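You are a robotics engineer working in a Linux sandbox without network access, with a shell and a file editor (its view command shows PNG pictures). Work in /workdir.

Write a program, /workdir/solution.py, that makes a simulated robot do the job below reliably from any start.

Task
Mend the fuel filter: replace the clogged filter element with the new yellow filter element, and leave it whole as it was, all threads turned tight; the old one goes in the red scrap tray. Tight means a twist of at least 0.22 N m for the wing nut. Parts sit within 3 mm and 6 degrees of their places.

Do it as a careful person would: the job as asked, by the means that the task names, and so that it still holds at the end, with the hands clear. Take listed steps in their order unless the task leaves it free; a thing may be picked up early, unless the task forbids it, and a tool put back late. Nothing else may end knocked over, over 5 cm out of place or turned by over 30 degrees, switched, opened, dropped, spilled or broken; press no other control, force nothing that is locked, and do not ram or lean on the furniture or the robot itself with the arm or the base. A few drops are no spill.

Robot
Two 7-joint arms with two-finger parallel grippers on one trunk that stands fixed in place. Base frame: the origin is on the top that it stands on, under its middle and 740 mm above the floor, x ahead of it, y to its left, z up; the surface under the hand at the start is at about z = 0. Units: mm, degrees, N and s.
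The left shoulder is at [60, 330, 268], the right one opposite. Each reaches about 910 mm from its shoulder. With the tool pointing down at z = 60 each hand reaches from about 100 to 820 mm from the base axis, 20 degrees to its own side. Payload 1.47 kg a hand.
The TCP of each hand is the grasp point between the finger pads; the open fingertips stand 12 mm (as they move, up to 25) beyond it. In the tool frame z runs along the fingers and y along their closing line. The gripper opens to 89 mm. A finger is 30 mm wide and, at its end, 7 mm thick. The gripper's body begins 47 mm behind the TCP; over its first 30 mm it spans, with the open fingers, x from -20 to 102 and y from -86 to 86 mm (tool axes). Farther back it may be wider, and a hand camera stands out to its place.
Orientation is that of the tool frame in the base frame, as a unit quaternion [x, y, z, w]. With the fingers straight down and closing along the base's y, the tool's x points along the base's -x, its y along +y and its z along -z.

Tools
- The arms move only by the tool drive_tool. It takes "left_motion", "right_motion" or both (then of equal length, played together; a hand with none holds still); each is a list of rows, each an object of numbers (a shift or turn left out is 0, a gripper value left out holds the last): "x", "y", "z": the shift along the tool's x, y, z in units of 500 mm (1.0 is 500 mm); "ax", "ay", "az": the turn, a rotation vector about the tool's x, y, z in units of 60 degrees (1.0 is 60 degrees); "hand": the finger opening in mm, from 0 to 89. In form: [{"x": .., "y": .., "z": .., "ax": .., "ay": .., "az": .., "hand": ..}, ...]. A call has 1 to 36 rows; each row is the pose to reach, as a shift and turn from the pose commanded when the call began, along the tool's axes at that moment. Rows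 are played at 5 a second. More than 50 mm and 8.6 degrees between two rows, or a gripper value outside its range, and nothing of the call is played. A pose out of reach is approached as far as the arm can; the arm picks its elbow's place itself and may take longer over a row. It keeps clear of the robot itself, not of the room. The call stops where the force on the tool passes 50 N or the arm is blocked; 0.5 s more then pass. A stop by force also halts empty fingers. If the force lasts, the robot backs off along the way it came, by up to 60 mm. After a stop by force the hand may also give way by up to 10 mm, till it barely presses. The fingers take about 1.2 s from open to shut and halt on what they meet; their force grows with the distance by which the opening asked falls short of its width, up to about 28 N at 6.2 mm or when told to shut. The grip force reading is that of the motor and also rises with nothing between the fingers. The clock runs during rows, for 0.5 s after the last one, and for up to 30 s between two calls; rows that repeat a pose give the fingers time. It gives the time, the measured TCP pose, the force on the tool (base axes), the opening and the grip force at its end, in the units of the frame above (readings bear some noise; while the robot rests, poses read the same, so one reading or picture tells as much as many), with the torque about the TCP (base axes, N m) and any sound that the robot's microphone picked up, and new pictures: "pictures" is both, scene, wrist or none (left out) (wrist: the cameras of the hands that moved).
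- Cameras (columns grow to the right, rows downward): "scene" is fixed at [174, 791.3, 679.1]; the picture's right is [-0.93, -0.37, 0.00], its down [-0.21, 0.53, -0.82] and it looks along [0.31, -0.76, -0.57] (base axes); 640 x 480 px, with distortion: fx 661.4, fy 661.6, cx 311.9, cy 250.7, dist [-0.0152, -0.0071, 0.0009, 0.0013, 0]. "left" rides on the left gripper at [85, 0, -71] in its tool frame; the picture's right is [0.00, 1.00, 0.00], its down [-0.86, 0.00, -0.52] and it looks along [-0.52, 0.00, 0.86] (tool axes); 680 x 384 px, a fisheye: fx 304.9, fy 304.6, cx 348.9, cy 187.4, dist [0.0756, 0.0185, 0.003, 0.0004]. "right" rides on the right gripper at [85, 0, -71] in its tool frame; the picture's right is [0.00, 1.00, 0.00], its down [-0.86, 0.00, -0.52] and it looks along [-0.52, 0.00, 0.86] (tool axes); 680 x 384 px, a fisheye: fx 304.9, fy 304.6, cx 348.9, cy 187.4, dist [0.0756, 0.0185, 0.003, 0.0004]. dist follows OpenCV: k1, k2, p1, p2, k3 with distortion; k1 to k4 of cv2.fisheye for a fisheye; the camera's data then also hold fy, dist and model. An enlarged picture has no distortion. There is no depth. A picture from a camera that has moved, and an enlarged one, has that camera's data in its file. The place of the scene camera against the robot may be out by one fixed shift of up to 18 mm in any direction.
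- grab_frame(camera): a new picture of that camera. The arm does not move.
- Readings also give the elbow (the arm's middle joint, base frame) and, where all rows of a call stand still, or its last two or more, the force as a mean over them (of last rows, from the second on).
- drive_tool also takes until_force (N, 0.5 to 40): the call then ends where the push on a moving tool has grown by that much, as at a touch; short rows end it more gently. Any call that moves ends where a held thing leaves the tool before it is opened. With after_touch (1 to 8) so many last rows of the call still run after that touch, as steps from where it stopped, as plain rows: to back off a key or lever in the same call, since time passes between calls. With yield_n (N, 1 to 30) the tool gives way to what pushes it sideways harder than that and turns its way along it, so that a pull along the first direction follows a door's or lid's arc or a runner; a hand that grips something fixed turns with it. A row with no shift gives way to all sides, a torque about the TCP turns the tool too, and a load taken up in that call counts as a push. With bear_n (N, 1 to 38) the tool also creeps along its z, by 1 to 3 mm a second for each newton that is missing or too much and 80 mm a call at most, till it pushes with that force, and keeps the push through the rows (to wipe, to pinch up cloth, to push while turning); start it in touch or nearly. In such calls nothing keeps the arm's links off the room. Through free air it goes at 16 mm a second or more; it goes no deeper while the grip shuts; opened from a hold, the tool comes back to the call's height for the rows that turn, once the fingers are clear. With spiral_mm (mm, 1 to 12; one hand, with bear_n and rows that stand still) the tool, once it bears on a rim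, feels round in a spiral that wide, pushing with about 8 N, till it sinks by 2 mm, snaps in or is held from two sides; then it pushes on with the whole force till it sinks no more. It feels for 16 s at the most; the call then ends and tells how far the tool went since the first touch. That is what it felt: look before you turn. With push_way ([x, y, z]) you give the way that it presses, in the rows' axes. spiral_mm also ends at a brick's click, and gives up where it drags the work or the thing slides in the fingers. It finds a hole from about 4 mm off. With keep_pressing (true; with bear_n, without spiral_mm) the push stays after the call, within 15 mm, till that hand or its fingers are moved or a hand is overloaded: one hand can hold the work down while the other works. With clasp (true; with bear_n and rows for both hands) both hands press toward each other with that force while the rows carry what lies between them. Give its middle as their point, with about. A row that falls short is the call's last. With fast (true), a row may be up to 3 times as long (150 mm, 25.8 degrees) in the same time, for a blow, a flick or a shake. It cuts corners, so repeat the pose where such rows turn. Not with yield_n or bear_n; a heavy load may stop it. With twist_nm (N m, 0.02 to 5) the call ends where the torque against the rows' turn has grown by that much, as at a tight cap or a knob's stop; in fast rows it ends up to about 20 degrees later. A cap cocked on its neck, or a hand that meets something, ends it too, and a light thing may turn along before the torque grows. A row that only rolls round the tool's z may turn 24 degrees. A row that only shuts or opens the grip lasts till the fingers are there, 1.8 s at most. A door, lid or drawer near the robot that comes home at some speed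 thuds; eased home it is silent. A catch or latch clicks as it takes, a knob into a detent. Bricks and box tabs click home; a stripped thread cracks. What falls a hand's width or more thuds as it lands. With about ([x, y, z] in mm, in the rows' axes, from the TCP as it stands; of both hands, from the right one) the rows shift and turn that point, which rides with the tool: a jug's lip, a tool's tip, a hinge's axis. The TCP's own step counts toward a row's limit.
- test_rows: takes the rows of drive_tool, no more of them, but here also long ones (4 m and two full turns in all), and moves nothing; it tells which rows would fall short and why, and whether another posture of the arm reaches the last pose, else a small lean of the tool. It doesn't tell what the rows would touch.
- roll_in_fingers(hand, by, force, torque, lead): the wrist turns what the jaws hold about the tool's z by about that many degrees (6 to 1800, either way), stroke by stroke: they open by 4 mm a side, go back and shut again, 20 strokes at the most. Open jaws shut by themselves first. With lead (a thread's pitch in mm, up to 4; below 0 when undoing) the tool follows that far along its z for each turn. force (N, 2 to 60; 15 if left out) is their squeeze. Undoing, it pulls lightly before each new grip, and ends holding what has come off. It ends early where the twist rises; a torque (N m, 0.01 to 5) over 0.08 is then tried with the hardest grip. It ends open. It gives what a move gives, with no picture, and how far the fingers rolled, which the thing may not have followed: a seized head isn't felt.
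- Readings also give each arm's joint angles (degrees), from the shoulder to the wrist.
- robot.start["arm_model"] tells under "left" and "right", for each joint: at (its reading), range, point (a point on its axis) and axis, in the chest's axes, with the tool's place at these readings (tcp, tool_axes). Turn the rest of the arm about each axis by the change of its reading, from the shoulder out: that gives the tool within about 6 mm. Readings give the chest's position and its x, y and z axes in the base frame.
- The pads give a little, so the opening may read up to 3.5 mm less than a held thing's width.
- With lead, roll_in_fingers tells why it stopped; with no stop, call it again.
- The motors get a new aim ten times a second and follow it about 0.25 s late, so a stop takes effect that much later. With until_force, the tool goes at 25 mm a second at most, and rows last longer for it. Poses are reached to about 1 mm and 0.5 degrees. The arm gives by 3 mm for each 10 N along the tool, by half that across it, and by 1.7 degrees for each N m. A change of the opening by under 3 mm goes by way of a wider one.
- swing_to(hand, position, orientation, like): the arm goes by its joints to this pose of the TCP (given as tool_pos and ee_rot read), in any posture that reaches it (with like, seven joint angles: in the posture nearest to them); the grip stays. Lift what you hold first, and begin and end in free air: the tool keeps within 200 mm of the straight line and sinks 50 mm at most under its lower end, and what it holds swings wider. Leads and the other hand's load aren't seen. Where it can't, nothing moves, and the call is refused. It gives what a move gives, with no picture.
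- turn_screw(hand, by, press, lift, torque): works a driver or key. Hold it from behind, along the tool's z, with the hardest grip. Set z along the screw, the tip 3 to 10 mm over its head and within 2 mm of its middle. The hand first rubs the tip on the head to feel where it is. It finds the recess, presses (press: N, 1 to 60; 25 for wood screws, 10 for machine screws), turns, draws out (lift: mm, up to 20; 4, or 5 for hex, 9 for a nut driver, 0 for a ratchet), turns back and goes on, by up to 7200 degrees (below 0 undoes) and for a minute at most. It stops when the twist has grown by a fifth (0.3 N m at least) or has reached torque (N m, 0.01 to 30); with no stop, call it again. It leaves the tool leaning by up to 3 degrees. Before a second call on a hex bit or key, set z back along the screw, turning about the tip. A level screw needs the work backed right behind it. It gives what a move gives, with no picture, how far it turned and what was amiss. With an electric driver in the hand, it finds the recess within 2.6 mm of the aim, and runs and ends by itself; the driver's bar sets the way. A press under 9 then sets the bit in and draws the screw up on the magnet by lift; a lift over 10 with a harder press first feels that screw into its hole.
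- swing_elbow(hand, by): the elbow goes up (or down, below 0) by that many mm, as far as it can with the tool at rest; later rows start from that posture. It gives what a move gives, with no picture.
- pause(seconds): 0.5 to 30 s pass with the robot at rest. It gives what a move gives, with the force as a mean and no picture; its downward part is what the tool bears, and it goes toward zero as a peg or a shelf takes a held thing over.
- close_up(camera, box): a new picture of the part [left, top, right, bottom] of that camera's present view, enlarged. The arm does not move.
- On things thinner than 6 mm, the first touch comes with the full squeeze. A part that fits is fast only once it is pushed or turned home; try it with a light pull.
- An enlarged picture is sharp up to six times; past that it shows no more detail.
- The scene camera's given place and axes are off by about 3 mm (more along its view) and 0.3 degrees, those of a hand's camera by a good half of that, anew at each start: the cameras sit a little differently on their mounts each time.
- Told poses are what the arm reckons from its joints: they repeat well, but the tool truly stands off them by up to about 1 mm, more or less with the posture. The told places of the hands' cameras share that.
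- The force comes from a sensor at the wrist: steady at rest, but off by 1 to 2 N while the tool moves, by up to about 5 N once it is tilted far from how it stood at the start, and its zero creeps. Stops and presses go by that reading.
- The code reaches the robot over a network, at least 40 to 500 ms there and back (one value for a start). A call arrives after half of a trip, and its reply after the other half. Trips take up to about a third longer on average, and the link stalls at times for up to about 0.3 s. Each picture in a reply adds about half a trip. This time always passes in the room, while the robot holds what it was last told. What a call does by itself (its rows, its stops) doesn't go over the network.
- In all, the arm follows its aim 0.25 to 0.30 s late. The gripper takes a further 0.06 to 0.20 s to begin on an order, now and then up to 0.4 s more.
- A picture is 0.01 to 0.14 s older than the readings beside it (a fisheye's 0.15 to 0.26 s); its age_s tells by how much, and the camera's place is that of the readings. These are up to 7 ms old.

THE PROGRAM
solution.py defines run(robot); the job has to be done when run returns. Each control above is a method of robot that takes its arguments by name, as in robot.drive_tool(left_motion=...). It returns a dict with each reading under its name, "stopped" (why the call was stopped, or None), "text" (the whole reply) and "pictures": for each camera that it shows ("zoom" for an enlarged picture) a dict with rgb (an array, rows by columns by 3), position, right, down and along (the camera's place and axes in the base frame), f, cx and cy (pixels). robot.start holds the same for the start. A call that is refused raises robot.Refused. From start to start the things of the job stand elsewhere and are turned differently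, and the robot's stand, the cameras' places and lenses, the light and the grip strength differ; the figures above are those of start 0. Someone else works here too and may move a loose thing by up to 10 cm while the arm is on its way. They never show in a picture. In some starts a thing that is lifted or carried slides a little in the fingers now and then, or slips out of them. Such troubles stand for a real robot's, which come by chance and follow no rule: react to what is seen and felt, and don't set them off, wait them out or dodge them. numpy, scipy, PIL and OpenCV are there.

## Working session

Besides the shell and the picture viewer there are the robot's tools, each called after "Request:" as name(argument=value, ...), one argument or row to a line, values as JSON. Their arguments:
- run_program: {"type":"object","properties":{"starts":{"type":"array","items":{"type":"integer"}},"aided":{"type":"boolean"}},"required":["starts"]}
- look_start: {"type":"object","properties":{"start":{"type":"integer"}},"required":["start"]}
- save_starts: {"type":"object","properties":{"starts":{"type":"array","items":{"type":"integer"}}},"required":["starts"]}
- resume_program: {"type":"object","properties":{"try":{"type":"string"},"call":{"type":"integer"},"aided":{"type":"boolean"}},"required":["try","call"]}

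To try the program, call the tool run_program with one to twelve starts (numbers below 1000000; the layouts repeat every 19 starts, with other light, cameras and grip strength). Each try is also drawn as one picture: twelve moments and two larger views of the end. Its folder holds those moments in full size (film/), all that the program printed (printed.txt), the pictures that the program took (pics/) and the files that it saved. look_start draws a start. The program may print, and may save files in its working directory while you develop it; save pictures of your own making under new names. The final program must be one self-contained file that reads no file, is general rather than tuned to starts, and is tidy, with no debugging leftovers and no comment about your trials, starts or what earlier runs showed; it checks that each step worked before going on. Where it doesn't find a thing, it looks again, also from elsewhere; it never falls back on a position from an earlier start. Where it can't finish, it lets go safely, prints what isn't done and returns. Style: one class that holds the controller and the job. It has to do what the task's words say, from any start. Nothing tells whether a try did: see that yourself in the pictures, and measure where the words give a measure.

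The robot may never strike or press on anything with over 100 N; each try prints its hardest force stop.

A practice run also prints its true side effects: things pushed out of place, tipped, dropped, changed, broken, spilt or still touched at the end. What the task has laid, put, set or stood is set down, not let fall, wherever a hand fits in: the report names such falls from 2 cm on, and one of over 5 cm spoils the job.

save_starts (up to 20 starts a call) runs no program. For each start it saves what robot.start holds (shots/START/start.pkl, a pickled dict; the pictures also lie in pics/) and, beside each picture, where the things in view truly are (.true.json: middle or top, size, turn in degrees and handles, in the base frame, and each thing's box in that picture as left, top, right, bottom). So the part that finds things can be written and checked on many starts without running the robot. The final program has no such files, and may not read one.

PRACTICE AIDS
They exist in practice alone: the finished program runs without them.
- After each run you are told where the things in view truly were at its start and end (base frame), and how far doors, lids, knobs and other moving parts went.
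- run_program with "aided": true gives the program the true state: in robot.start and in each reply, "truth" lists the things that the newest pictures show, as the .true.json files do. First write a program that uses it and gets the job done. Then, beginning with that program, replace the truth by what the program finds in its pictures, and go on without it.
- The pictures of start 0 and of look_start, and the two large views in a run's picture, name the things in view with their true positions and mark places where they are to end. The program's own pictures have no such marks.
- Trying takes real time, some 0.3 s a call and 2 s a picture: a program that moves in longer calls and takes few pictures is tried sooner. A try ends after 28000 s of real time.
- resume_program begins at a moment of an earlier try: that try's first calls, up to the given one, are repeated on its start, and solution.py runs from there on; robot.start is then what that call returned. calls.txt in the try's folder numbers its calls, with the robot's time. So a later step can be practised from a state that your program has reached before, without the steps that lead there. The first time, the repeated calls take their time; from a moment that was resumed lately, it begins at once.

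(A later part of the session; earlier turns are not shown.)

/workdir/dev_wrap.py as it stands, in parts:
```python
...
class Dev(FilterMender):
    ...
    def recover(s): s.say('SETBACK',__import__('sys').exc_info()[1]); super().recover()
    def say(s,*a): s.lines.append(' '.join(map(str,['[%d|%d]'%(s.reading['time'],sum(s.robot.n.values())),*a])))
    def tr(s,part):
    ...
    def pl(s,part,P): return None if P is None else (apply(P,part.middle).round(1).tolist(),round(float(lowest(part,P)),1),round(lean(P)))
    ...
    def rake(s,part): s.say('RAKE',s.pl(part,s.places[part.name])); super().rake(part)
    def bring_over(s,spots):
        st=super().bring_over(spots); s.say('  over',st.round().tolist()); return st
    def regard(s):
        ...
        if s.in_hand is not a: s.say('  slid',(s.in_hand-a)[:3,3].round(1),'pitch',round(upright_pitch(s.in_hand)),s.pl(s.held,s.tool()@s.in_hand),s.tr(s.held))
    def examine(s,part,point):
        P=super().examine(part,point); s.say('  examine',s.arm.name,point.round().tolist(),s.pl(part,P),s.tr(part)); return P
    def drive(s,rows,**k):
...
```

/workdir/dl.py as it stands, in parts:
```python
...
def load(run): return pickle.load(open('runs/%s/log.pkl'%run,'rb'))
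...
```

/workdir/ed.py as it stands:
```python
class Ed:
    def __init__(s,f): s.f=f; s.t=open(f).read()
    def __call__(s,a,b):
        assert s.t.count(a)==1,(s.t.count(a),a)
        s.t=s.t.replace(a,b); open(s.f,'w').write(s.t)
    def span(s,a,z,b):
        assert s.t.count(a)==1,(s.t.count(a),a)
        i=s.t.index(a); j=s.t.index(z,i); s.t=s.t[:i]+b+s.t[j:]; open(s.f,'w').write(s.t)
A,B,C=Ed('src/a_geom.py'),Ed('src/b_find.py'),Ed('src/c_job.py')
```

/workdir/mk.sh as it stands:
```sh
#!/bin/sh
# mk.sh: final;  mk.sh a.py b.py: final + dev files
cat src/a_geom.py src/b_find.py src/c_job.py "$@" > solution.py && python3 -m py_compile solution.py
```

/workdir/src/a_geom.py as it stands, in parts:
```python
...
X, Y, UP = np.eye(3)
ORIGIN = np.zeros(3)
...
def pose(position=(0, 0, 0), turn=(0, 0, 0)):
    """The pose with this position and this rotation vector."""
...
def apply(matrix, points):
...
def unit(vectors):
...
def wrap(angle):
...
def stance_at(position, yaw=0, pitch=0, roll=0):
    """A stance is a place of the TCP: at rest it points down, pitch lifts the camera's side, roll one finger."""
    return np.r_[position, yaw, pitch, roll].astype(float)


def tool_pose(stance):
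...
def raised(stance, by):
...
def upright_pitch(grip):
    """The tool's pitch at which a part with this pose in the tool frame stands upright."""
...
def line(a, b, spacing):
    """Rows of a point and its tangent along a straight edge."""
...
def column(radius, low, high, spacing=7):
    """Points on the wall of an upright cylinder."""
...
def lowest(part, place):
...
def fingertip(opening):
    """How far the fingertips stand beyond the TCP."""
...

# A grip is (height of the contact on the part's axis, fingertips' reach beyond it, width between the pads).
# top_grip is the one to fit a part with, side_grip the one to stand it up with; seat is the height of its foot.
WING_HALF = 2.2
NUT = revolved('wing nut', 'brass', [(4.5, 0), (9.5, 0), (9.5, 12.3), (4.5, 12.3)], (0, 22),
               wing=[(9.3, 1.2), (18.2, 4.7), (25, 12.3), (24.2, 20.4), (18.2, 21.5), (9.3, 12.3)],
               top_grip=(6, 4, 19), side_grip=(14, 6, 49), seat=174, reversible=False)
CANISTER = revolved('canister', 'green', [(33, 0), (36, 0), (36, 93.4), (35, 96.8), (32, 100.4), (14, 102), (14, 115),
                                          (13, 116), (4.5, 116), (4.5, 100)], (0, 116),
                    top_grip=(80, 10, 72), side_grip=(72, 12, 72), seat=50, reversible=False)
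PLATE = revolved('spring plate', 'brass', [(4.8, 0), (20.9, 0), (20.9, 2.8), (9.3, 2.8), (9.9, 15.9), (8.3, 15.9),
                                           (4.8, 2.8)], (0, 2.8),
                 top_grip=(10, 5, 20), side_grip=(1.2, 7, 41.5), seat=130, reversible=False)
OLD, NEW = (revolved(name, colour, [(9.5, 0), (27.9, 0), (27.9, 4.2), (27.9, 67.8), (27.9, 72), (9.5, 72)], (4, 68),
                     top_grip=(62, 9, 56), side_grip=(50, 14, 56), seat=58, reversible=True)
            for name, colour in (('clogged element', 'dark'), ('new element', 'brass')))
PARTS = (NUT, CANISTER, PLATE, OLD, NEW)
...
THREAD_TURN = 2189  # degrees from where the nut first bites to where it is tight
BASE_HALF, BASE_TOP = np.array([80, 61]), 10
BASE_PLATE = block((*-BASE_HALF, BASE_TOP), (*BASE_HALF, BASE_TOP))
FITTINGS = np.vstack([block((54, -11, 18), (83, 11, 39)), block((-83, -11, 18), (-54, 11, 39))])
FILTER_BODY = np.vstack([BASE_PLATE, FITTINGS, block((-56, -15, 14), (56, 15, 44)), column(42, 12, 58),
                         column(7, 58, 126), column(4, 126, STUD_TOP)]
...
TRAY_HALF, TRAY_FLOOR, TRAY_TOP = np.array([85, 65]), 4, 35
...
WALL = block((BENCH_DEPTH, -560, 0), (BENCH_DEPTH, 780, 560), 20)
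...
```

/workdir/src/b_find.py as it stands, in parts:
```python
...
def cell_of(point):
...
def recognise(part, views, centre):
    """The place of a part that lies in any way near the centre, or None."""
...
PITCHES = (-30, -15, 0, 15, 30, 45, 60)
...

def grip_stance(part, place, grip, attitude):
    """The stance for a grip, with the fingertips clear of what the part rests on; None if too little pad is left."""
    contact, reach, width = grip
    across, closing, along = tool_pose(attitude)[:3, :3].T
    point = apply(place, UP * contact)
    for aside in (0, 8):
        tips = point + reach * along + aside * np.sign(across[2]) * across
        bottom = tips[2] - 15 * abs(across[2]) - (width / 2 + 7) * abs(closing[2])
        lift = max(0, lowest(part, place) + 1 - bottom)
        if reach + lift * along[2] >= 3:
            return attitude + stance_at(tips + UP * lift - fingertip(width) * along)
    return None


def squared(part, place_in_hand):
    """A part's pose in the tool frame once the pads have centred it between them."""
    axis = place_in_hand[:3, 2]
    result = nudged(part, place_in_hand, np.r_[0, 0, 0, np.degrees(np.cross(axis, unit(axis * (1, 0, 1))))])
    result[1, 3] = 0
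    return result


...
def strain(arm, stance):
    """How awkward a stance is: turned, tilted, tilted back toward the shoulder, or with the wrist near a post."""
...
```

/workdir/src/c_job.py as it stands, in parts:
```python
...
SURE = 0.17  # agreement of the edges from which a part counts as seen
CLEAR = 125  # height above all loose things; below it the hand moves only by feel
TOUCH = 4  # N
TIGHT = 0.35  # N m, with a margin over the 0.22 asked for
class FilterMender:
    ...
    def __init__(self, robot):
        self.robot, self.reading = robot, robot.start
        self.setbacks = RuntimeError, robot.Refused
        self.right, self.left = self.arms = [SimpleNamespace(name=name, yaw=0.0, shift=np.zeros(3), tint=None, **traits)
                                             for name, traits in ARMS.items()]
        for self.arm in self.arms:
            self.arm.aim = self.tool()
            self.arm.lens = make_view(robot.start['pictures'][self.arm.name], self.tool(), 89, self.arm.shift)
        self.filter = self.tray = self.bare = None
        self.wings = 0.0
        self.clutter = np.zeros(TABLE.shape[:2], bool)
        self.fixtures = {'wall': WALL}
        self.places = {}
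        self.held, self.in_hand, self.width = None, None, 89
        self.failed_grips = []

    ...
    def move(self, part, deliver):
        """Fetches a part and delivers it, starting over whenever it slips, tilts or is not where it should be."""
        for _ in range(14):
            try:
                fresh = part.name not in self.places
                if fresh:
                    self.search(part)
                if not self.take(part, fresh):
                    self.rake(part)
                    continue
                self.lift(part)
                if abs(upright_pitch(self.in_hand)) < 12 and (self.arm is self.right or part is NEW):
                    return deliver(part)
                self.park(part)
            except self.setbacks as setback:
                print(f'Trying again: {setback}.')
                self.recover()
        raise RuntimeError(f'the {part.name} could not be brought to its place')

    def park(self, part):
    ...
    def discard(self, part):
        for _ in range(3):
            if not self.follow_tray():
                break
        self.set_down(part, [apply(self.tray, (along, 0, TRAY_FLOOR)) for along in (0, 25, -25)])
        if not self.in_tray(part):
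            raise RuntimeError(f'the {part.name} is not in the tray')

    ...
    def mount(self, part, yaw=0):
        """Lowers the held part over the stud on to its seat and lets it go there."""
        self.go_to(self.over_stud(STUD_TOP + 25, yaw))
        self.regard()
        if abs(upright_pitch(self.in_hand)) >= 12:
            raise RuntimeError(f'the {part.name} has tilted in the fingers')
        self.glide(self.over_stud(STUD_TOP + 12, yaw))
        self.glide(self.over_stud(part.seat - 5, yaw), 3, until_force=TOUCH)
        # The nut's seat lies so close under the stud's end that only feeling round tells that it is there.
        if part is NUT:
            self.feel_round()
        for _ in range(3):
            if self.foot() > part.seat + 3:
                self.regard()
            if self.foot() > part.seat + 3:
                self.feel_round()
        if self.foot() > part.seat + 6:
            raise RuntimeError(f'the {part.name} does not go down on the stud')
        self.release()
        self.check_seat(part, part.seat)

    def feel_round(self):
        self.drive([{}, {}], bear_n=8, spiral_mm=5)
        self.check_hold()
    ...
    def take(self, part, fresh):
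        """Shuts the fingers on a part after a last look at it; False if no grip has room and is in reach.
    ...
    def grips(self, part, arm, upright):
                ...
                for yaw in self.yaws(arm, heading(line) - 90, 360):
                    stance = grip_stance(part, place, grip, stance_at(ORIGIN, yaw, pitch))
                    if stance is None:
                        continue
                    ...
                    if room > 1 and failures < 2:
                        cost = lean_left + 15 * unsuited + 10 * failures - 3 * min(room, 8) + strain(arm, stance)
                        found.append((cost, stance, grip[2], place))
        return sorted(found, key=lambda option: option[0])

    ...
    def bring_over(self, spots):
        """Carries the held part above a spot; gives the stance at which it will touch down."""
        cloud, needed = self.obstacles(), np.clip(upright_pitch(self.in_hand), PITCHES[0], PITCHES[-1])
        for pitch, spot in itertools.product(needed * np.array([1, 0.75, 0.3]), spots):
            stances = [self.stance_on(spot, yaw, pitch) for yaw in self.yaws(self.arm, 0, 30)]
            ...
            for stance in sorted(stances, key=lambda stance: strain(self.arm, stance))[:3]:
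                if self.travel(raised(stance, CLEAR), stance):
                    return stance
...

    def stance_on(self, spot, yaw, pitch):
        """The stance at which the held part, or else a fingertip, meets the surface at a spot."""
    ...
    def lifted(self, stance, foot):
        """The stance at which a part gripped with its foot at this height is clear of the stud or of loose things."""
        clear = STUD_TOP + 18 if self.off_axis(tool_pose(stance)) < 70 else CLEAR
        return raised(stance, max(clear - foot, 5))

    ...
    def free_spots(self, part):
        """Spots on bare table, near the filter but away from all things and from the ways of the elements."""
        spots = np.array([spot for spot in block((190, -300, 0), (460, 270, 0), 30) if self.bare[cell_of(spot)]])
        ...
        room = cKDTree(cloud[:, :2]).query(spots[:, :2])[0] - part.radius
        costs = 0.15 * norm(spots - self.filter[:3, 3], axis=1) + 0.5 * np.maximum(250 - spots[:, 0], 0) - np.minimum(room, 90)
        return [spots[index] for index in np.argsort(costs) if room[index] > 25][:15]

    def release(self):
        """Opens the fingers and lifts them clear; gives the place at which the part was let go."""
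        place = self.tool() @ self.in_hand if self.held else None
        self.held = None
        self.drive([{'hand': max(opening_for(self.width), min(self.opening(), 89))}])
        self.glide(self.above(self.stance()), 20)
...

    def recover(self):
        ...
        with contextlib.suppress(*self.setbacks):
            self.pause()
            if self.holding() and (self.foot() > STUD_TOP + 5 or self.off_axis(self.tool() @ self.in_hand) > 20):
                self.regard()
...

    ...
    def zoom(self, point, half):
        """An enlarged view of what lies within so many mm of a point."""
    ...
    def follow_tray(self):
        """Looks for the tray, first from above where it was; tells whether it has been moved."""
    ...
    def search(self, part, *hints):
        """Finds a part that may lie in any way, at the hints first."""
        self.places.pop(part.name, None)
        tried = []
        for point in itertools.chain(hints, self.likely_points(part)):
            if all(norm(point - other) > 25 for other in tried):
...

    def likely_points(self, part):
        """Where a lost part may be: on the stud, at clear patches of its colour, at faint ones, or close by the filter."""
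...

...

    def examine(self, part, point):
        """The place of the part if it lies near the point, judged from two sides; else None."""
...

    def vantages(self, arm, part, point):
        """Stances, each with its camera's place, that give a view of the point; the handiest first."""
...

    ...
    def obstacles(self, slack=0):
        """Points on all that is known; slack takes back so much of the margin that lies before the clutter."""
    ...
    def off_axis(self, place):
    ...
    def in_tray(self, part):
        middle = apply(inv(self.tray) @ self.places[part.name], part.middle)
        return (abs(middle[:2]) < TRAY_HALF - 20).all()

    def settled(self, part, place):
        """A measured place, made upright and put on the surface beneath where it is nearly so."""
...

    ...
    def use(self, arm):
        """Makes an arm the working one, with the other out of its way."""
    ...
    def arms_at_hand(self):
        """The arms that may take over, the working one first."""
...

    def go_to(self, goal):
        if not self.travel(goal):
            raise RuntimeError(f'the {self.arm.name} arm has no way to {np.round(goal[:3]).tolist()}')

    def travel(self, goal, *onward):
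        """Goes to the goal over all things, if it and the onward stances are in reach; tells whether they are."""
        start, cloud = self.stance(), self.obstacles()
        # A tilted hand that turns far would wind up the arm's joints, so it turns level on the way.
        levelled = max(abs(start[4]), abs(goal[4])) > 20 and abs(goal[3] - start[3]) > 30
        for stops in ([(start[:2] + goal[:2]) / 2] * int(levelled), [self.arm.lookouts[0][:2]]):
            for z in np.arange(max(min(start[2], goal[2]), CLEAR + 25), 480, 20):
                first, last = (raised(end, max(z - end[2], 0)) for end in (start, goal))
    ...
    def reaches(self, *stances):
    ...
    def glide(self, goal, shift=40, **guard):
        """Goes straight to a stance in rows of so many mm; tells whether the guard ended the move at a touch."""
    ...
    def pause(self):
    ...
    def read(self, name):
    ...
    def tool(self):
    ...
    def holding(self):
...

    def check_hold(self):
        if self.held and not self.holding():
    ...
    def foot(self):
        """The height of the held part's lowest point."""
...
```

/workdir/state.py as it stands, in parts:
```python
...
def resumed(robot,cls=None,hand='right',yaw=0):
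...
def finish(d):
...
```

View /workdir/view/a.jpg

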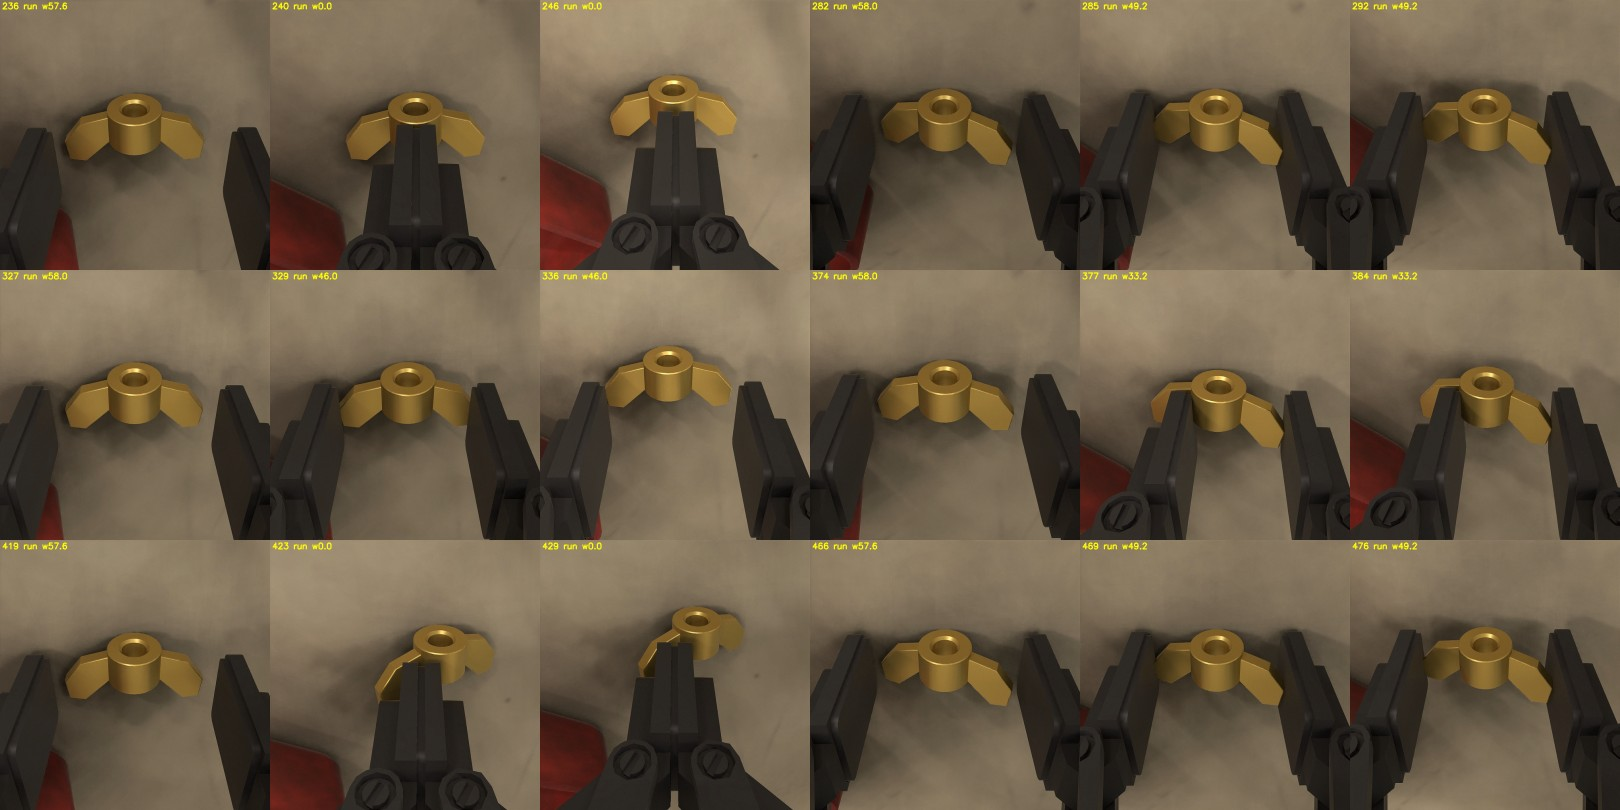

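```bash
cd /workdir && python - <<'E'
from ed import *
A('''    """A stance is a place of the TCP: at rest it points down, pitch lifts the camera's side, roll one finger."""''',
  '''    """A stance is the TCP's position and three angles. At 0 the tool points down; pitch lifts the camera's side."""''')
A.span('# A grip is (height','WING_HALF = ','''# A grip is (height of the contact on the part's axis, fingertips' reach beyond it, width between the pads).
# top_grip is the one to fit a part with, side_grip the one to stand it up with; seat is the height of its foot.
# A part that is let go with less lean than steady rights itself; lying is its lean when it rests on its side.
''')
A('seat=174, reversible=False)','seat=174, steady=35, lying=90, reversible=False)')
A('seat=50, reversible=False)','seat=50, steady=20, lying=90, reversible=False)')
A('seat=130, reversible=False)','seat=130, steady=55, lying=126, reversible=False)')
A('seat=58, reversible=True)','seat=58, steady=20, lying=90, reversible=True)')
B.span('def grip_stance(','def squared(','''def grip_stance(part, place, grip, line, attitude):
    """The stance for a grip, with the fingertips clear of what the part rests on; None if too little pad is left."""
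    contact, reach, width = grip
    across, _, along = tool_pose(attitude)[:3, :3].T
    point = apply(place, UP * contact) - UP * max(width / 2 * abs(line[2]) - WING_HALF, 0)  # the lower contact counts
    for aside in (0, 8):
        tips = point + reach * along + aside * np.sign(across[2]) * across
        lift = max(0, lowest(part, place) + 0.5 - (tips[2] - 15 * abs(across[2])))
        if reach + lift * along[2] >= 2.8:
            return attitude + stance_at(tips + UP * lift - fingertip(width) * along)
    return None


def resting_pitches(part, place_in_hand):
    """The tool's pitches at which a held part can be let go: standing if it can be, else on its side."""
    needed = upright_pitch(place_in_hand)
    best = np.clip(needed, PITCHES[0], PITCHES[-1])
    standing = [pitch for pitch in (best, best - 15 * np.sign(best)) if abs(needed - pitch) < part.steady]
    lying = np.clip(sorted(wrap(needed + np.array([-1, 1]) * part.lying), key=lambda pitch: abs(pitch - 15)),
                    PITCHES[0], PITCHES[-1])
    return [*standing, lying[0], 0]


''')
C("grip_stance(part, place, grip, stance_at(ORIGIN, yaw, pitch))","grip_stance(part, place, grip, line, stance_at(ORIGIN, yaw, pitch))")
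C('''                        cost = lean_left + 15 * unsuited + 10 * failures - 3 * min(room, 8) + strain(arm, stance)
''','''                        cost = (0.5 * lean_left + 30 * (lean_left > part.steady) + 15 * unsuited + 10 * failures
                                - 2 * min(room, 15) + strain(arm, stance))
''')
C('''        cloud, needed = self.obstacles(), np.clip(upright_pitch(self.in_hand), PITCHES[0], PITCHES[-1])
        for pitch, spot in itertools.product(needed * np.array([1, 0.75, 0.3]), spots):''','''        cloud = self.obstacles()
        for pitch, spot in itertools.product(resting_pitches(self.held, self.in_hand), spots):''')
C('''                if not self.take(part, fresh):
                    self.rake(part)''','''                if part is OLD and self.in_tray(part):
                    return
                if not self.take(part, fresh):
                    self.rake(part)''')
C('''        return (abs(middle[:2]) < TRAY_HALF - 20).all()''','''        return (abs(middle[:2]) < TRAY_HALF - 20).all() and middle[2] < TRAY_FLOOR + part.height / 2 + 5''')
C('''        self.follow_tray()
        if not self.in_tray(OLD):
            self.move(OLD, self.discard)''','''        self.follow_tray()
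        self.move(OLD, self.discard)''')
C('''                self.regard()
                self.park(self.held)''','''                self.unwind()
                self.regard()
                self.park(self.held)''')
C('''                self.release()

    # ------------------------------------------------------------ looking''','''                self.release()
        with contextlib.suppress(*self.setbacks):
            self.unwind()

    # ------------------------------------------------------------ looking''')
C('''            self.arm.aim = self.tool()
        except self.robot.Refused:
            self.go_to(stance)
''','''            self.arm.aim, self.arm.yaw = self.tool(), stance[3]
        except self.robot.Refused:
            self.go_to(stance)

    def unwind(self):
        """Brings the arm back to its usual posture if its joints leave it no way to the lookout."""
        high = raised(self.stance(), max(380 - self.stance()[2], 0))
        if not self.reaches(raised(self.stance(), 60), self.arm.lookouts[0]):
            with contextlib.suppress(*self.setbacks):
                self.glide(high, 20)
            self.swing_out()
''')
C.span('''        tried = []
        for point in itertools.chain(hints''','''    def likely_points(''','''        for looks in (2, 4):
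            tried = []
            for point in itertools.chain(hints, self.likely_points(part)):
                if all(norm(point - other) > 25 for other in tried):
                    tried.append(point)
                    if self.examine(part, point, looks):
                        return
        raise LookupError(f'the {part.name} is nowhere to be seen')

''')
C.span('''    def examine(self, part, point):''','''    def vantages(''','''    def examine(self, part, point, looks):
        """Notes the part's place if two of so many close views show it near the point; tells whether they did."""
        for views in itertools.pairwise(itertools.islice(self.close_views(part, point), looks)):
            place = recognise(part, views, point)
            if place is not None and self.vacant(part, place):
                self.places[part.name] = self.settled(part, place)
                return True
        return False

    def close_views(self, part, point):
        """Enlarged views of a point, each from another side."""
        sides = []
        for arm in self.arms_at_hand():
            for stance, eye in self.vantages(arm, part, point)[:20]:
                if all(unit(eye - point) @ side < 0.93 for side in sides):
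                    self.use(arm)
                    if self.travel(stance):
                        sides.append(unit(eye - point))
                        self.drive([{'hand': 89}])
                        yield self.zoom(point, part.size / 2 + 35)

''')
C('''    def settled(self, part, place):''','''    def vacant(self, part, place):
        """Whether the part can be at a place: not within clutter, the filter's bowl or a part of the same colour."""
        middle = apply(place, part.middle)
        twins = [apply(self.places[other.name], other.middle) for other in PARTS
                 if other.name in self.places and other.colour == part.colour]
        in_bowl = self.off_axis(pose(middle)) < BOWL_RADIUS and lowest(part, place) < 35
        return not (self.clutter[cell_of(middle)] or in_bowl or any(norm(middle - twin) < 15 for twin in twins))

    def settled(self, part, place):''')
A('BASE_HALF, BASE_TOP = np.array([80, 61]), 10','BASE_HALF, BASE_TOP, BOWL_RADIUS = np.array([80, 61]), 10, 42')
A('column(42, 12, 58)','column(BOWL_RADIUS, 12, 58)')
C('''        costs = 0.15 * norm(spots - self.filter[:3, 3], axis=1) + 0.5 * np.maximum(250 - spots[:, 0], 0) - np.minimum(room, 90)
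''','''        apart = cKDTree(np.vstack([self.fixtures['clutter'], WALL])).query(spots, distance_upper_bound=200)[0]
        costs = (0.15 * norm(spots - self.filter[:3, 3], axis=1) + 0.5 * np.maximum(250 - spots[:, 0], 0)
                 - np.minimum(room, 80) - 0.2 * np.minimum(apart, 200))
''')
D=Ed('dev_wrap.py')
D('''    def examine(s,part,point):
        P=super().examine(part,point); s.say('  examine',s.arm.name,point.round().tolist(),s.pl(part,P),s.tr(part)); return P''','''    def examine(s,part,point,looks):
        r=super().examine(part,point,looks); s.say('  examine',s.arm.name,point.round().tolist(),s.pl(part,s.places.get(part.name)),s.tr(part)); return r
    def swing_out(s): s.say('SWING',s.read('joint angles')); super().swing_out()''')
D("s.say('  over',st.round().tolist())","s.say('  over',st.round().tolist(),[round(a) for a in s.read('joint angles')])")
E
python --version; python -c "
import pickle;r=pickle.load(open('shots/0/start.pkl','rb'));print([k for k in r])" 2>&1 | tail -1
cat > y4.py <<'E'
# dev: repeated drops of the resumed part, recovery only
def drills(d,plan,seed):
    rng=np.random.default_rng(seed)
    for part in plan:
        def drop(p):
            spot=d.free_spots(p)[rng.integers(6)]; d.go_to(raised(d.stance_on(spot,rng.uniform(-90,20) if d.arm is d.right else 0,rng.uniform(-25,25)),rng.uniform(90,190)))
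            d.say('DROP',p.name,d.stance().round()); d.drive([{'hand':min(d.width+25,89)}]); d.drive([{'hand':0}]); d.recover()
        try: d.move(part,drop)
        except Exception as e: d.say('FAILED',part.name,repr(e)); d.recover(); continue
    for part in set(p.name for p in plan):
        try: d.move({p.name:p for p in PARTS}[part],d.park); d.say('PARKED',part)
        except Exception as e: d.say('FAILED',part,repr(e)); d.recover()
E
cat > y4a.py <<'E'
def run(robot):
    d=resumed(robot,yaw=-90)
    try:
        d.search(NUT,np.array([353,-178,10.])); drills(d,[NUT]*5,1); d.move(CANISTER,d.park); drills(d,[PLATE]*5,2)
    except Exception: traceback.print_exc()
    finish(d)
E
./mk.sh dev_wrap.py state.py y4.py y4a.py; python -c "import solution"
```

```text
Python 3.13.15
['stopped', 'text', 'time', 'left_tool_pos', 'left_ee_rot', 'left_ft_force', 'left_wrist_torque', 'left_gripper_width', 'left_finger_force', 'left_joint angles', 'left_elbow', 'right_tool_pos', 'right_ee_rot', 'right_ft_force', 'right_wrist_torque', 'right_gripper_width', 'right_finger_force', 'right_joint angles', 'right_elbow', 'chest position', 'chest axes', 'pictures', 'arm_model']
```

Request:
resume_program(
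  try="020_start1002",
  call=120,
  aided=true,
)

```text
start 1002: the program ran to its end; ended at 1026 s after 680 calls; force stops 0; side effects: none; picture: runs/023_start1002/film.png
truly, at the start (base frame, mm): yellow filter element middle [245.0, 202.0, 36.0], turned -141.0 degrees; filter canister middle [305.0, -20.0, 108.0], turned -90.0 degrees; wing nut middle [305.0, -20.0, 177.0], turned -90.0 degrees; red scrap tray top [305.0, -305.0, 4.0], turned -90.0 degrees; leaflet middle [526.0, 183.0, 133.0], turned -78.0 degrees; scrap tray middle [305.0, -305.0, 18.0], turned -90.0 degrees
truly, at the end (base frame, mm): yellow filter element middle [245.0, 202.0, 36.0], turned -141.0 degrees; spring plate middle [341.0, 150.0, 9.0], turned -149.0 degrees; filter canister middle [460.0, -150.0, 58.0], turned -90.0 degrees; wing nut middle [513.0, -286.0, 9.0], turned -46.0 degrees; clogged filter element middle [305.0, -20.0, 94.0], turned -90.0 degrees; red scrap tray top [305.0, -305.0, 4.0], turned -90.0 degrees; leaflet middle [526.0, 183.0, 133.0], turned -78.0 degrees
gain: the right arm has no way to [300.0, -300.0, 400.0].
Trying again: the right arm has no way to [300.0, -300.0, 400.0].
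Trying again: the right arm has no way to [300.0, -300.0, 400.0].
Trying again: the right arm has no way to [300.0, -300.0, 400.0].
Trying again: the right arm has no way to [300.0, -300.0, 400.0].
Trying again: the right arm has no way to [300.0, -300.0, 400.0].
Trying again: the right arm has no way to [300.0, -300.0, 400.0].
Trying again: the right arm has no way to [300.0, -300.0, 400.0].
Trying again: the right arm has no way to [300.0, -300.0, 400.0].
Trying again: the right arm has no way to [300.0, -300.0, 400.0].
Trying again: the right arm has no way to [300.0, -300.0, 400.0].
Trying again: the right arm has no way to [300.0, -300.0, 400.0].
Trying again: the right arm has no way to [300.0, -300.0, 400.0].
Trying again: the right arm has no way to [300.0, -300.0, 400.0].
Trying again: the right arm has no way to [300.0, -300.0, 400.0].
Trying again: the right arm has no way to [300.0, -300.0, 400.0].
Trying again: the right arm has no way to [300.0, -300.0, 400.0].
Trying again: the right arm has no way to [300.0, -300.0, 400.0].
Trying again: the right arm has no way to [300.0, -300.0, 400.0].
Trying again: the right arm has no way to [300.0, -300.0, 400.0].
Trying again: the right arm has no way to [300.0, -300.0, 400.0].
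Trying again: the right arm has no way to [300.0, -300.0, 400.0].
Trying again: the right arm has no way to [300.0, -300.0, 400.0].
Trying again: the right arm has no way to [300.0, -300.0, 400.0].
Trying again: the right arm has no way to [300.0, -300.0, 400.0].
Trying again: the right arm has no way to [300.0, -300.0, 400.0].
Trying again: the right arm has no way to [300.0, -300.0, 400.0].
Trying again: the right arm has no way to [300.0, -300.0, 400.0].
Trying again: the right arm has no way to [300.0, -300.0, 400.0].
Trying again: the right arm has no way to [300.0, -300.0, 400.0].
Trying again: the right arm has no way to [300.0, -300.0, 400.0].
Trying again: the right arm has no way to [300.0, -300.0, 400.0].
Trying again: the right arm has no way to [300.0, -300.0, 400.0].
Trying again: the right arm has no way to [300.0, -300.0, 400.0].
Trying again: the right arm has no way to [300.0, -300.0, 400.0].
Trying again: the right arm has no way to [300.0, -300.0, 400.0].
Trying again: the right arm has no way to [300.0, -300.0, 400.0].
Trying again: the right arm has no way to [300.0, -300.0, 400.0].
```

```bash
cd /workdir && grep -v "  touch\|  seat\|twist\|spiral\|filter \[" runs/023_start1002/log.txt | cut -c1-170
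```

```text
[218|13]   examine right [353.0, -178.0, 10.0] ([352.8, -178.6, 9.5], 0.0, 90) ([353.0, -178.0, 9.0], -7.0, 90, -132.0)
[218|13] grip wing nut right False 89
[218|13] RAKE ([352.8, -178.6, 9.5], 0.0, 90)
[242|19]   raked None [ 383. -154.   42.   38.   -0.   -0.]
[254|30]   examine right [377.0, -159.0, 9.0] ([372.4, -165.1, 9.5], 0.0, 91) ([372.0, -164.0, 9.0], -7.0, 90, -132.0)
[267|33] grip wing nut right [375.0, -167.0, 23.0, -222.0, 0.0, 0.0] 49
[284|41]   stop stopped in row 15 (right hand): the held thing left the tool [ 375. -167.   84. -221.   -0.   -0.] 0.0
[284|41] SETBACK the wing nut slipped out of the fingers
[302|59]   examine right [364.0, -168.0, 18.0] ([362.8, -165.4, 10.8], 0.0, 0) ([363.0, -165.0, 11.0], 0.0, 0, -153.0)
[319|61] grip wing nut right [363.0, -165.0, 27.0, 27.0, 0.0, 0.0] 19
[341|74] DROP wing nut [ 455. -211.  214.   14.  -18.    0.]
[344|76] SETBACK None
[374|99]   examine right [612.0, -104.0, 18.0] ([615.0, -101.1, 9.5], 0.0, 90) ([615.0, -101.0, 9.0], -7.0, 90, 104.0)
[397|104]   short ['right hand out of reach, approached as far as the arm can: row 10 (row 10: joint 1, 7 at its end (1 is at the shoulder); short by 1.0 mm and 3.0 degre
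[401|107] grip wing nut right [612.0, -102.0, 23.0, 15.0, 0.0, 0.0] 49
[433|123]   stop stopped in row 9 (right hand): the held thing left the tool; [ 460. -250.  210.  -90.   60.    0.] 0.0
[433|123] SETBACK the wing nut slipped out of the fingers
[453|141]   examine right [464.0, -364.0, 18.0] ([460.4, -370.0, 9.7], 0.0, 89) ([461.0, -370.0, 9.0], -7.0, 90, -110.0)
[469|143] grip wing nut right [457.0, -369.0, 23.0, -19.0, 0.0, 0.0] 49
[498|159]   over [460.0, -251.0, 25.0, -90.0, 60.0, 0.0] [114, -14, -128, 134, 52, 68, -138]
[522|175]   examine right [460.0, -240.0, 15.0] ([459.2, -244.4, 10.8], -0.0, 0) ([459.0, -244.0, 11.0], 0.0, 0, -166.0)
[530|179] grip wing nut right [459.0, -244.0, 27.0, -166.0, 0.0, 0.0] 19
[554|192] DROP wing nut [ 429. -149.  200.  -56.   -4.   -0.]
[557|194] SETBACK None
[575|212]   examine right [508.0, -280.0, 18.0] ([512.9, -286.6, 9.6], 0.0, 89) ([513.0, -286.0, 9.0], -7.0, 90, -46.0)
[575|214] SETBACK the right arm has no way to [300.0, -300.0, 400.0]
[586|220] SETBACK the right arm has no way to [300.0, -300.0, 400.0]
[588|224] SETBACK the right arm has no way to [300.0, -300.0, 400.0]
[590|228] SETBACK the right arm has no way to [300.0, -300.0, 400.0]
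[592|232] SETBACK the right arm has no way to [300.0, -300.0, 400.0]
[594|236] SETBACK the right arm has no way to [300.0, -300.0, 400.0]
[595|240] SETBACK the right arm has no way to [300.0, -300.0, 400.0]
[597|244] SETBACK the right arm has no way to [300.0, -300.0, 400.0]
[599|248] SETBACK the right arm has no way to [300.0, -300.0, 400.0]
[601|252] SETBACK the right arm has no way to [300.0, -300.0, 400.0]
[603|256] SETBACK the right arm has no way to [300.0, -300.0, 400.0]
[605|260] SETBACK the right arm has no way to [300.0, -300.0, 400.0]
[607|264] SETBACK the right arm has no way to [300.0, -300.0, 400.0]
[608|268] SETBACK the right arm has no way to [300.0, -300.0, 400.0]
[610|270] FAILED wing nut RuntimeError('the wing nut could not be brought to its place')
[610|270] SETBACK the wing nut could not be brought to its place
[612|274] SETBACK the right arm has no way to [300.0, -300.0, 400.0]
[613|278] SETBACK the right arm has no way to [300.0, -300.0, 400.0]
[615|282] SETBACK the right arm has no way to [300.0, -300.0, 400.0]
[617|286] SETBACK the right arm has no way to [300.0, -300.0, 400.0]
[619|290] SETBACK the right arm has no way to [300.0, -300.0, 400.0]
[621|294] SETBACK the right arm has no way to [300.0, -300.0, 400.0]
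[623|298] SETBACK the right arm has no way to [300.0, -300.0, 400.0]
[625|302] SETBACK the right arm has no way to [300.0, -300.0, 400.0]
[627|306] SETBACK the right arm has no way to [300.0, -300.0, 400.0]
[628|310] SETBACK the right arm has no way to [300.0, -300.0, 400.0]
[630|314] SETBACK the right arm has no way to [300.0, -300.0, 400.0]
[632|318] SETBACK the right arm has no way to [300.0, -300.0, 400.0]
[634|322] SETBACK the right arm has no way to [300.0, -300.0, 400.0]
[636|326] SETBACK the right arm has no way to [300.0, -300.0, 400.0]
[638|328] FAILED wing nut RuntimeError('the wing nut could not be brought to its place')
[638|328] SETBACK the wing nut could not be brought to its place
[639|332] SETBACK the right arm has no way to [300.0, -300.0, 400.0]
[641|336] SETBACK the right arm has no way to [300.0, -300.0, 400.0]
[643|340] SETBACK the right arm has no way to [300.0, -300.0, 400.0]
[645|344] SETBACK the right arm has no way to [300.0, -300.0, 400.0]
[646|348] SETBACK the right arm has no way to [300.0, -300.0, 400.0]
[648|352] SETBACK the right arm has no way to [300.0, -300.0, 400.0]
[650|356] SETBACK the right arm has no way to [300.0, -300.0, 400.0]
[652|360] SETBACK the right arm has no way to [300.0, -300.0, 400.0]
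[654|364] SETBACK the right arm has no way to [300.0, -300.0, 400.0]
[656|368] SETBACK the right arm has no way to [300.0, -300.0, 400.0]
[658|372] SETBACK the right arm has no way to [300.0, -300.0, 400.0]
[660|376] SETBACK the right arm has no way to [300.0, -300.0, 400.0]
[662|380] SETBACK the right arm has no way to [300.0, -300.0, 400.0]
[664|384] SETBACK the right arm has no way to [300.0, -300.0, 400.0]
[665|386] FAILED wing nut RuntimeError('the wing nut could not be brought to its place')
[665|386] SETBACK the wing nut could not be brought to its place
[667|390] SETBACK the right arm has no way to [300.0, -300.0, 400.0]
[669|394] SETBACK the right arm has no way to [300.0, -300.0, 400.0]
[670|398] SETBACK the right arm has no way to [300.0, -300.0, 400.0]
[672|402] SETBACK the right arm has no way to [300.0, -300.0, 400.0]
[674|406] SETBACK the right arm has no way to [300.0, -300.0, 400.0]
[676|410] SETBACK the right arm has no way to [300.0, -300.0, 400.0]
[678|414] SETBACK the right arm has no way to [300.0, -300.0, 400.0]
[680|418] SETBACK the right arm has no way to [300.0, -300.0, 400.0]
[682|422] SETBACK the right arm has no way to [300.0, -300.0, 400.0]
[684|426] SETBACK the right arm has no way to [300.0, -300.0, 400.0]
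[686|430] SETBACK the right arm has no way to [300.0, -300.0, 400.0]
[688|434] SETBACK the right arm has no way to [300.0, -300.0, 400.0]
[690|438] SETBACK the right arm has no way to [300.0, -300.0, 400.0]
[692|442] SETBACK the right arm has no way to [300.0, -300.0, 400.0]
[694|444] FAILED wing nut RuntimeError('the wing nut could not be brought to its place')
[694|444] SETBACK the wing nut could not be brought to its place
[701|449] grip canister right [305.0, -20.0, 138.0, 0.0, 0.0, 0.0] 72
[721|462]   over [460.0, -150.0, 87.0, 0.0, -0.0, 0.0] [146, 9, -124, 125, 9, 60, -163]
[738|472] grip spring plate right [305.0, -20.0, 160.0, 0.0, 0.0, 0.0] 20
[756|484] DROP spring plate [ 224. -156.  133.  -57.   16.    0.]
[759|486] SETBACK None
[776|504]   examine right [212.0, -144.0, 15.0] ([219.6, -150.1, 8.0], -0.0, 0) ([220.0, -150.0, 9.0], 0.0, 0, -147.0)
[784|506] grip spring plate right [220.0, -150.0, 30.0, 0.0, 0.0, 0.0] 20
[807|520] DROP spring plate [ 254. -152.  142.  -24.   11.   -0.]
[809|522] SETBACK None
[828|542]   examine right [268.0, -128.0, 15.0] ([279.4, -131.5, 8.0], 0.0, 0) ([280.0, -131.0, 9.0], 0.0, 0, -165.0)
[834|546] grip spring plate right [279.0, -132.0, 30.0, -75.0, 0.0, 0.0] 20
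[855|559] DROP spring plate [ 221. -152.  179.  -60.    8.    0.]
[858|561] SETBACK None
[875|579]   examine right [248.0, -176.0, 15.0] ([251.1, -190.3, 8.0], 0.0, 0) ([252.0, -190.0, 9.0], 0.0, 0, -150.0)
[882|581] grip spring plate right [251.0, -190.0, 30.0, -45.0, 0.0, 0.0] 20
[907|596] DROP spring plate [340. 151. 188. -74.  -3.   0.]
[910|598] SETBACK None
[928|616]   examine right [344.0, 152.0, 15.0] ([343.2, 141.8, 8.0], 0.0, 0) ([343.0, 142.0, 9.0], 0.0, 0, -179.0)
[933|618] grip spring plate right [343.0, 142.0, 30.0, 0.0, 0.0, 0.0] 20
[958|633] DROP spring plate [ 227. -153.  194.  -20.   23.    0.]
[961|635] SETBACK None
[979|653]   examine right [236.0, -132.0, 15.0] ([250.5, -133.1, 8.0], 0.0, 0) ([250.0, -132.0, 9.0], 0.0, 0, 151.0)
[985|657] grip spring plate right [250.0, -133.0, 30.0, -60.0, 0.0, 0.0] 20
[1010|672]   over [340.0, 150.0, 31.0, 0.0, 0.0, 0.0] [119, 58, -85, 99, 60, 81, -156]
[1025|680] PARKED spring plate
[1025|680] {'pause': 131, 'grab_frame': 11, 'test_rows': 246, 'drive_tool': 240, 'close_up': 52}
```

```bash
cd /workdir && python - <<'E'
from ed import *
C.span('''    def unwind(self):''','''    def go_to(''','''    def unwind(self):
        """Tilted moves wind up the arm's rolling joints; this brings it back to its usual posture."""
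        wound = abs(np.subtract(self.read('joint angles'), self.arm.posture))
        if wound[2] > 75 or wound[4] > 110:
            with contextlib.suppress(*self.setbacks):
                self.glide(raised(self.stance(), max(380 - self.stance()[2], 0)))
            self.swing_out()

''')
C('''                self.unwind()
                self.regard()''','''                self.regard()''')
C('''        with contextlib.suppress(*self.setbacks):
            self.unwind()
''','')
C('''        start, cloud = self.stance(), self.obstacles()
''','''        if self.height == CLEAR:
            self.unwind()
        start, cloud = self.stance(), self.obstacles()
''')
C("max(min(start[2], goal[2]), CLEAR + 25)","max(min(start[2], goal[2]), self.height + 25)")
C('''        self.held, self.in_hand, self.width = None, None, 89
''','''        self.held, self.in_hand, self.width, self.height = None, None, 89, CLEAR
''')
C('''                self.lift(part)
                if abs(upright_pitch(self.in_hand)) < 12 and (self.arm is self.right or part is NEW):
                    return deliver(part)
                self.park(part)
''','''                self.height = CLEAR if self.upright() else LOW
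                self.lift(part)
                if self.upright() and (self.arm is self.right or part is NEW):
                    self.height = CLEAR
                    return deliver(part)
                self.park(part)
''')
C("        if abs(upright_pitch(self.in_hand)) >= 12:\n","        if not self.upright():\n")
C('''    def check_hold(self):''','''    def upright(self):
        return abs(upright_pitch(self.in_hand)) < 12

    def check_hold(self):''')
C("< 70 else CLEAR","< 70 else self.height")
C("if self.travel(raised(stance, CLEAR), stance):","if self.travel(raised(stance, self.height), stance):")
C('''        self.held = None
        self.drive([{'hand': max(''','''        self.held, self.height = None, CLEAR
        self.drive([{'hand': max(''')
C('''            self.pause()
            if self.holding() and (self.foot()''','''            self.height = CLEAR
            self.pause()
            if self.holding() and (self.foot()''')
C('''CLEAR = 125  # height above all loose things; below it the hand moves only by feel
''','''CLEAR = 125  # height above all loose things, at which parts are carried
LOW = 25  # height at which a part is turned upright
''')
C("0.15 * norm(spots - self.filter[:3, 3], axis=1)","0.15 * norm(spots[:, :2] - self.stance()[:2], axis=1)")
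C("{np.round(goal[:3]).tolist()}","{goal[:3].round()}")
C('"""Spots on bare table, near the filter but','"""Spots on bare table, near the hand but')
Y4=Ed('y4.py')
Y4("rng.uniform(-25,25)),rng","rng.uniform(-25,25) if p is not PLATE else rng.choice([-30,60])),rng")
Y4("        except Exception as e: d.say('FAILED',part.name,repr(e)); d.recover(); continue","        except Exception as e: d.say('FAILED',part.name,repr(e)); d.recover(); return")
E
cat > y4a.py <<'E'
def run(robot):
    d=resumed(robot,yaw=-90)
    try:
        d.search(NUT,np.array([353,-178,10.])); drills(d,[NUT]*4,1); d.move(CANISTER,d.park)
        def flip(p):
            st=d.stance_on(np.array([350,150,0.]),0,0); d.go_to(raised(st,150)); d.release()
        drills(d,[PLATE]*3,2)
    except Exception: traceback.print_exc()
    finish(d)
E
./mk.sh dev_wrap.py state.py y4.py y4a.py; python -c "import solution"
```

```text
(no output)
```

Request:
resume_program(
  try="020_start1002",
  call=120,
  aided=true,
)

```text
start 1002: the program ran to its end; ended at 1595 s after 773 calls; force stops 0; side effects: none; picture: runs/024_start1002/film.png
truly, at the start (base frame, mm): yellow filter element middle [245.0, 202.0, 36.0], turned -141.0 degrees; filter canister middle [305.0, -20.0, 108.0], turned -90.0 degrees; wing nut middle [305.0, -20.0, 177.0], turned -90.0 degrees; red scrap tray top [305.0, -305.0, 4.0], turned -90.0 degrees; leaflet middle [526.0, 183.0, 133.0], turned -78.0 degrees; scrap tray middle [305.0, -305.0, 18.0], turned -90.0 degrees
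truly, at the end (base frame, mm): yellow filter element middle [245.0, 202.0, 36.0], turned -141.0 degrees; spring plate middle [190.0, -150.0, 9.0], turned 72.0 degrees; filter canister middle [460.0, -150.0, 58.0], turned -90.0 degrees; wing nut middle [548.0, -305.0, 9.0], turned 162.0 degrees; clogged filter element middle [305.0, -20.0, 94.0], turned -90.0 degrees; red scrap tray top [305.0, -305.0, 4.0], turned -90.0 degrees; scrap tray middle [305.0, -305.0, 18.0], turned -90.0 degrees
Trying again: the spring plate slipped out of the fingers.
Trying again: the spring plate slipped out of the fingers.
```

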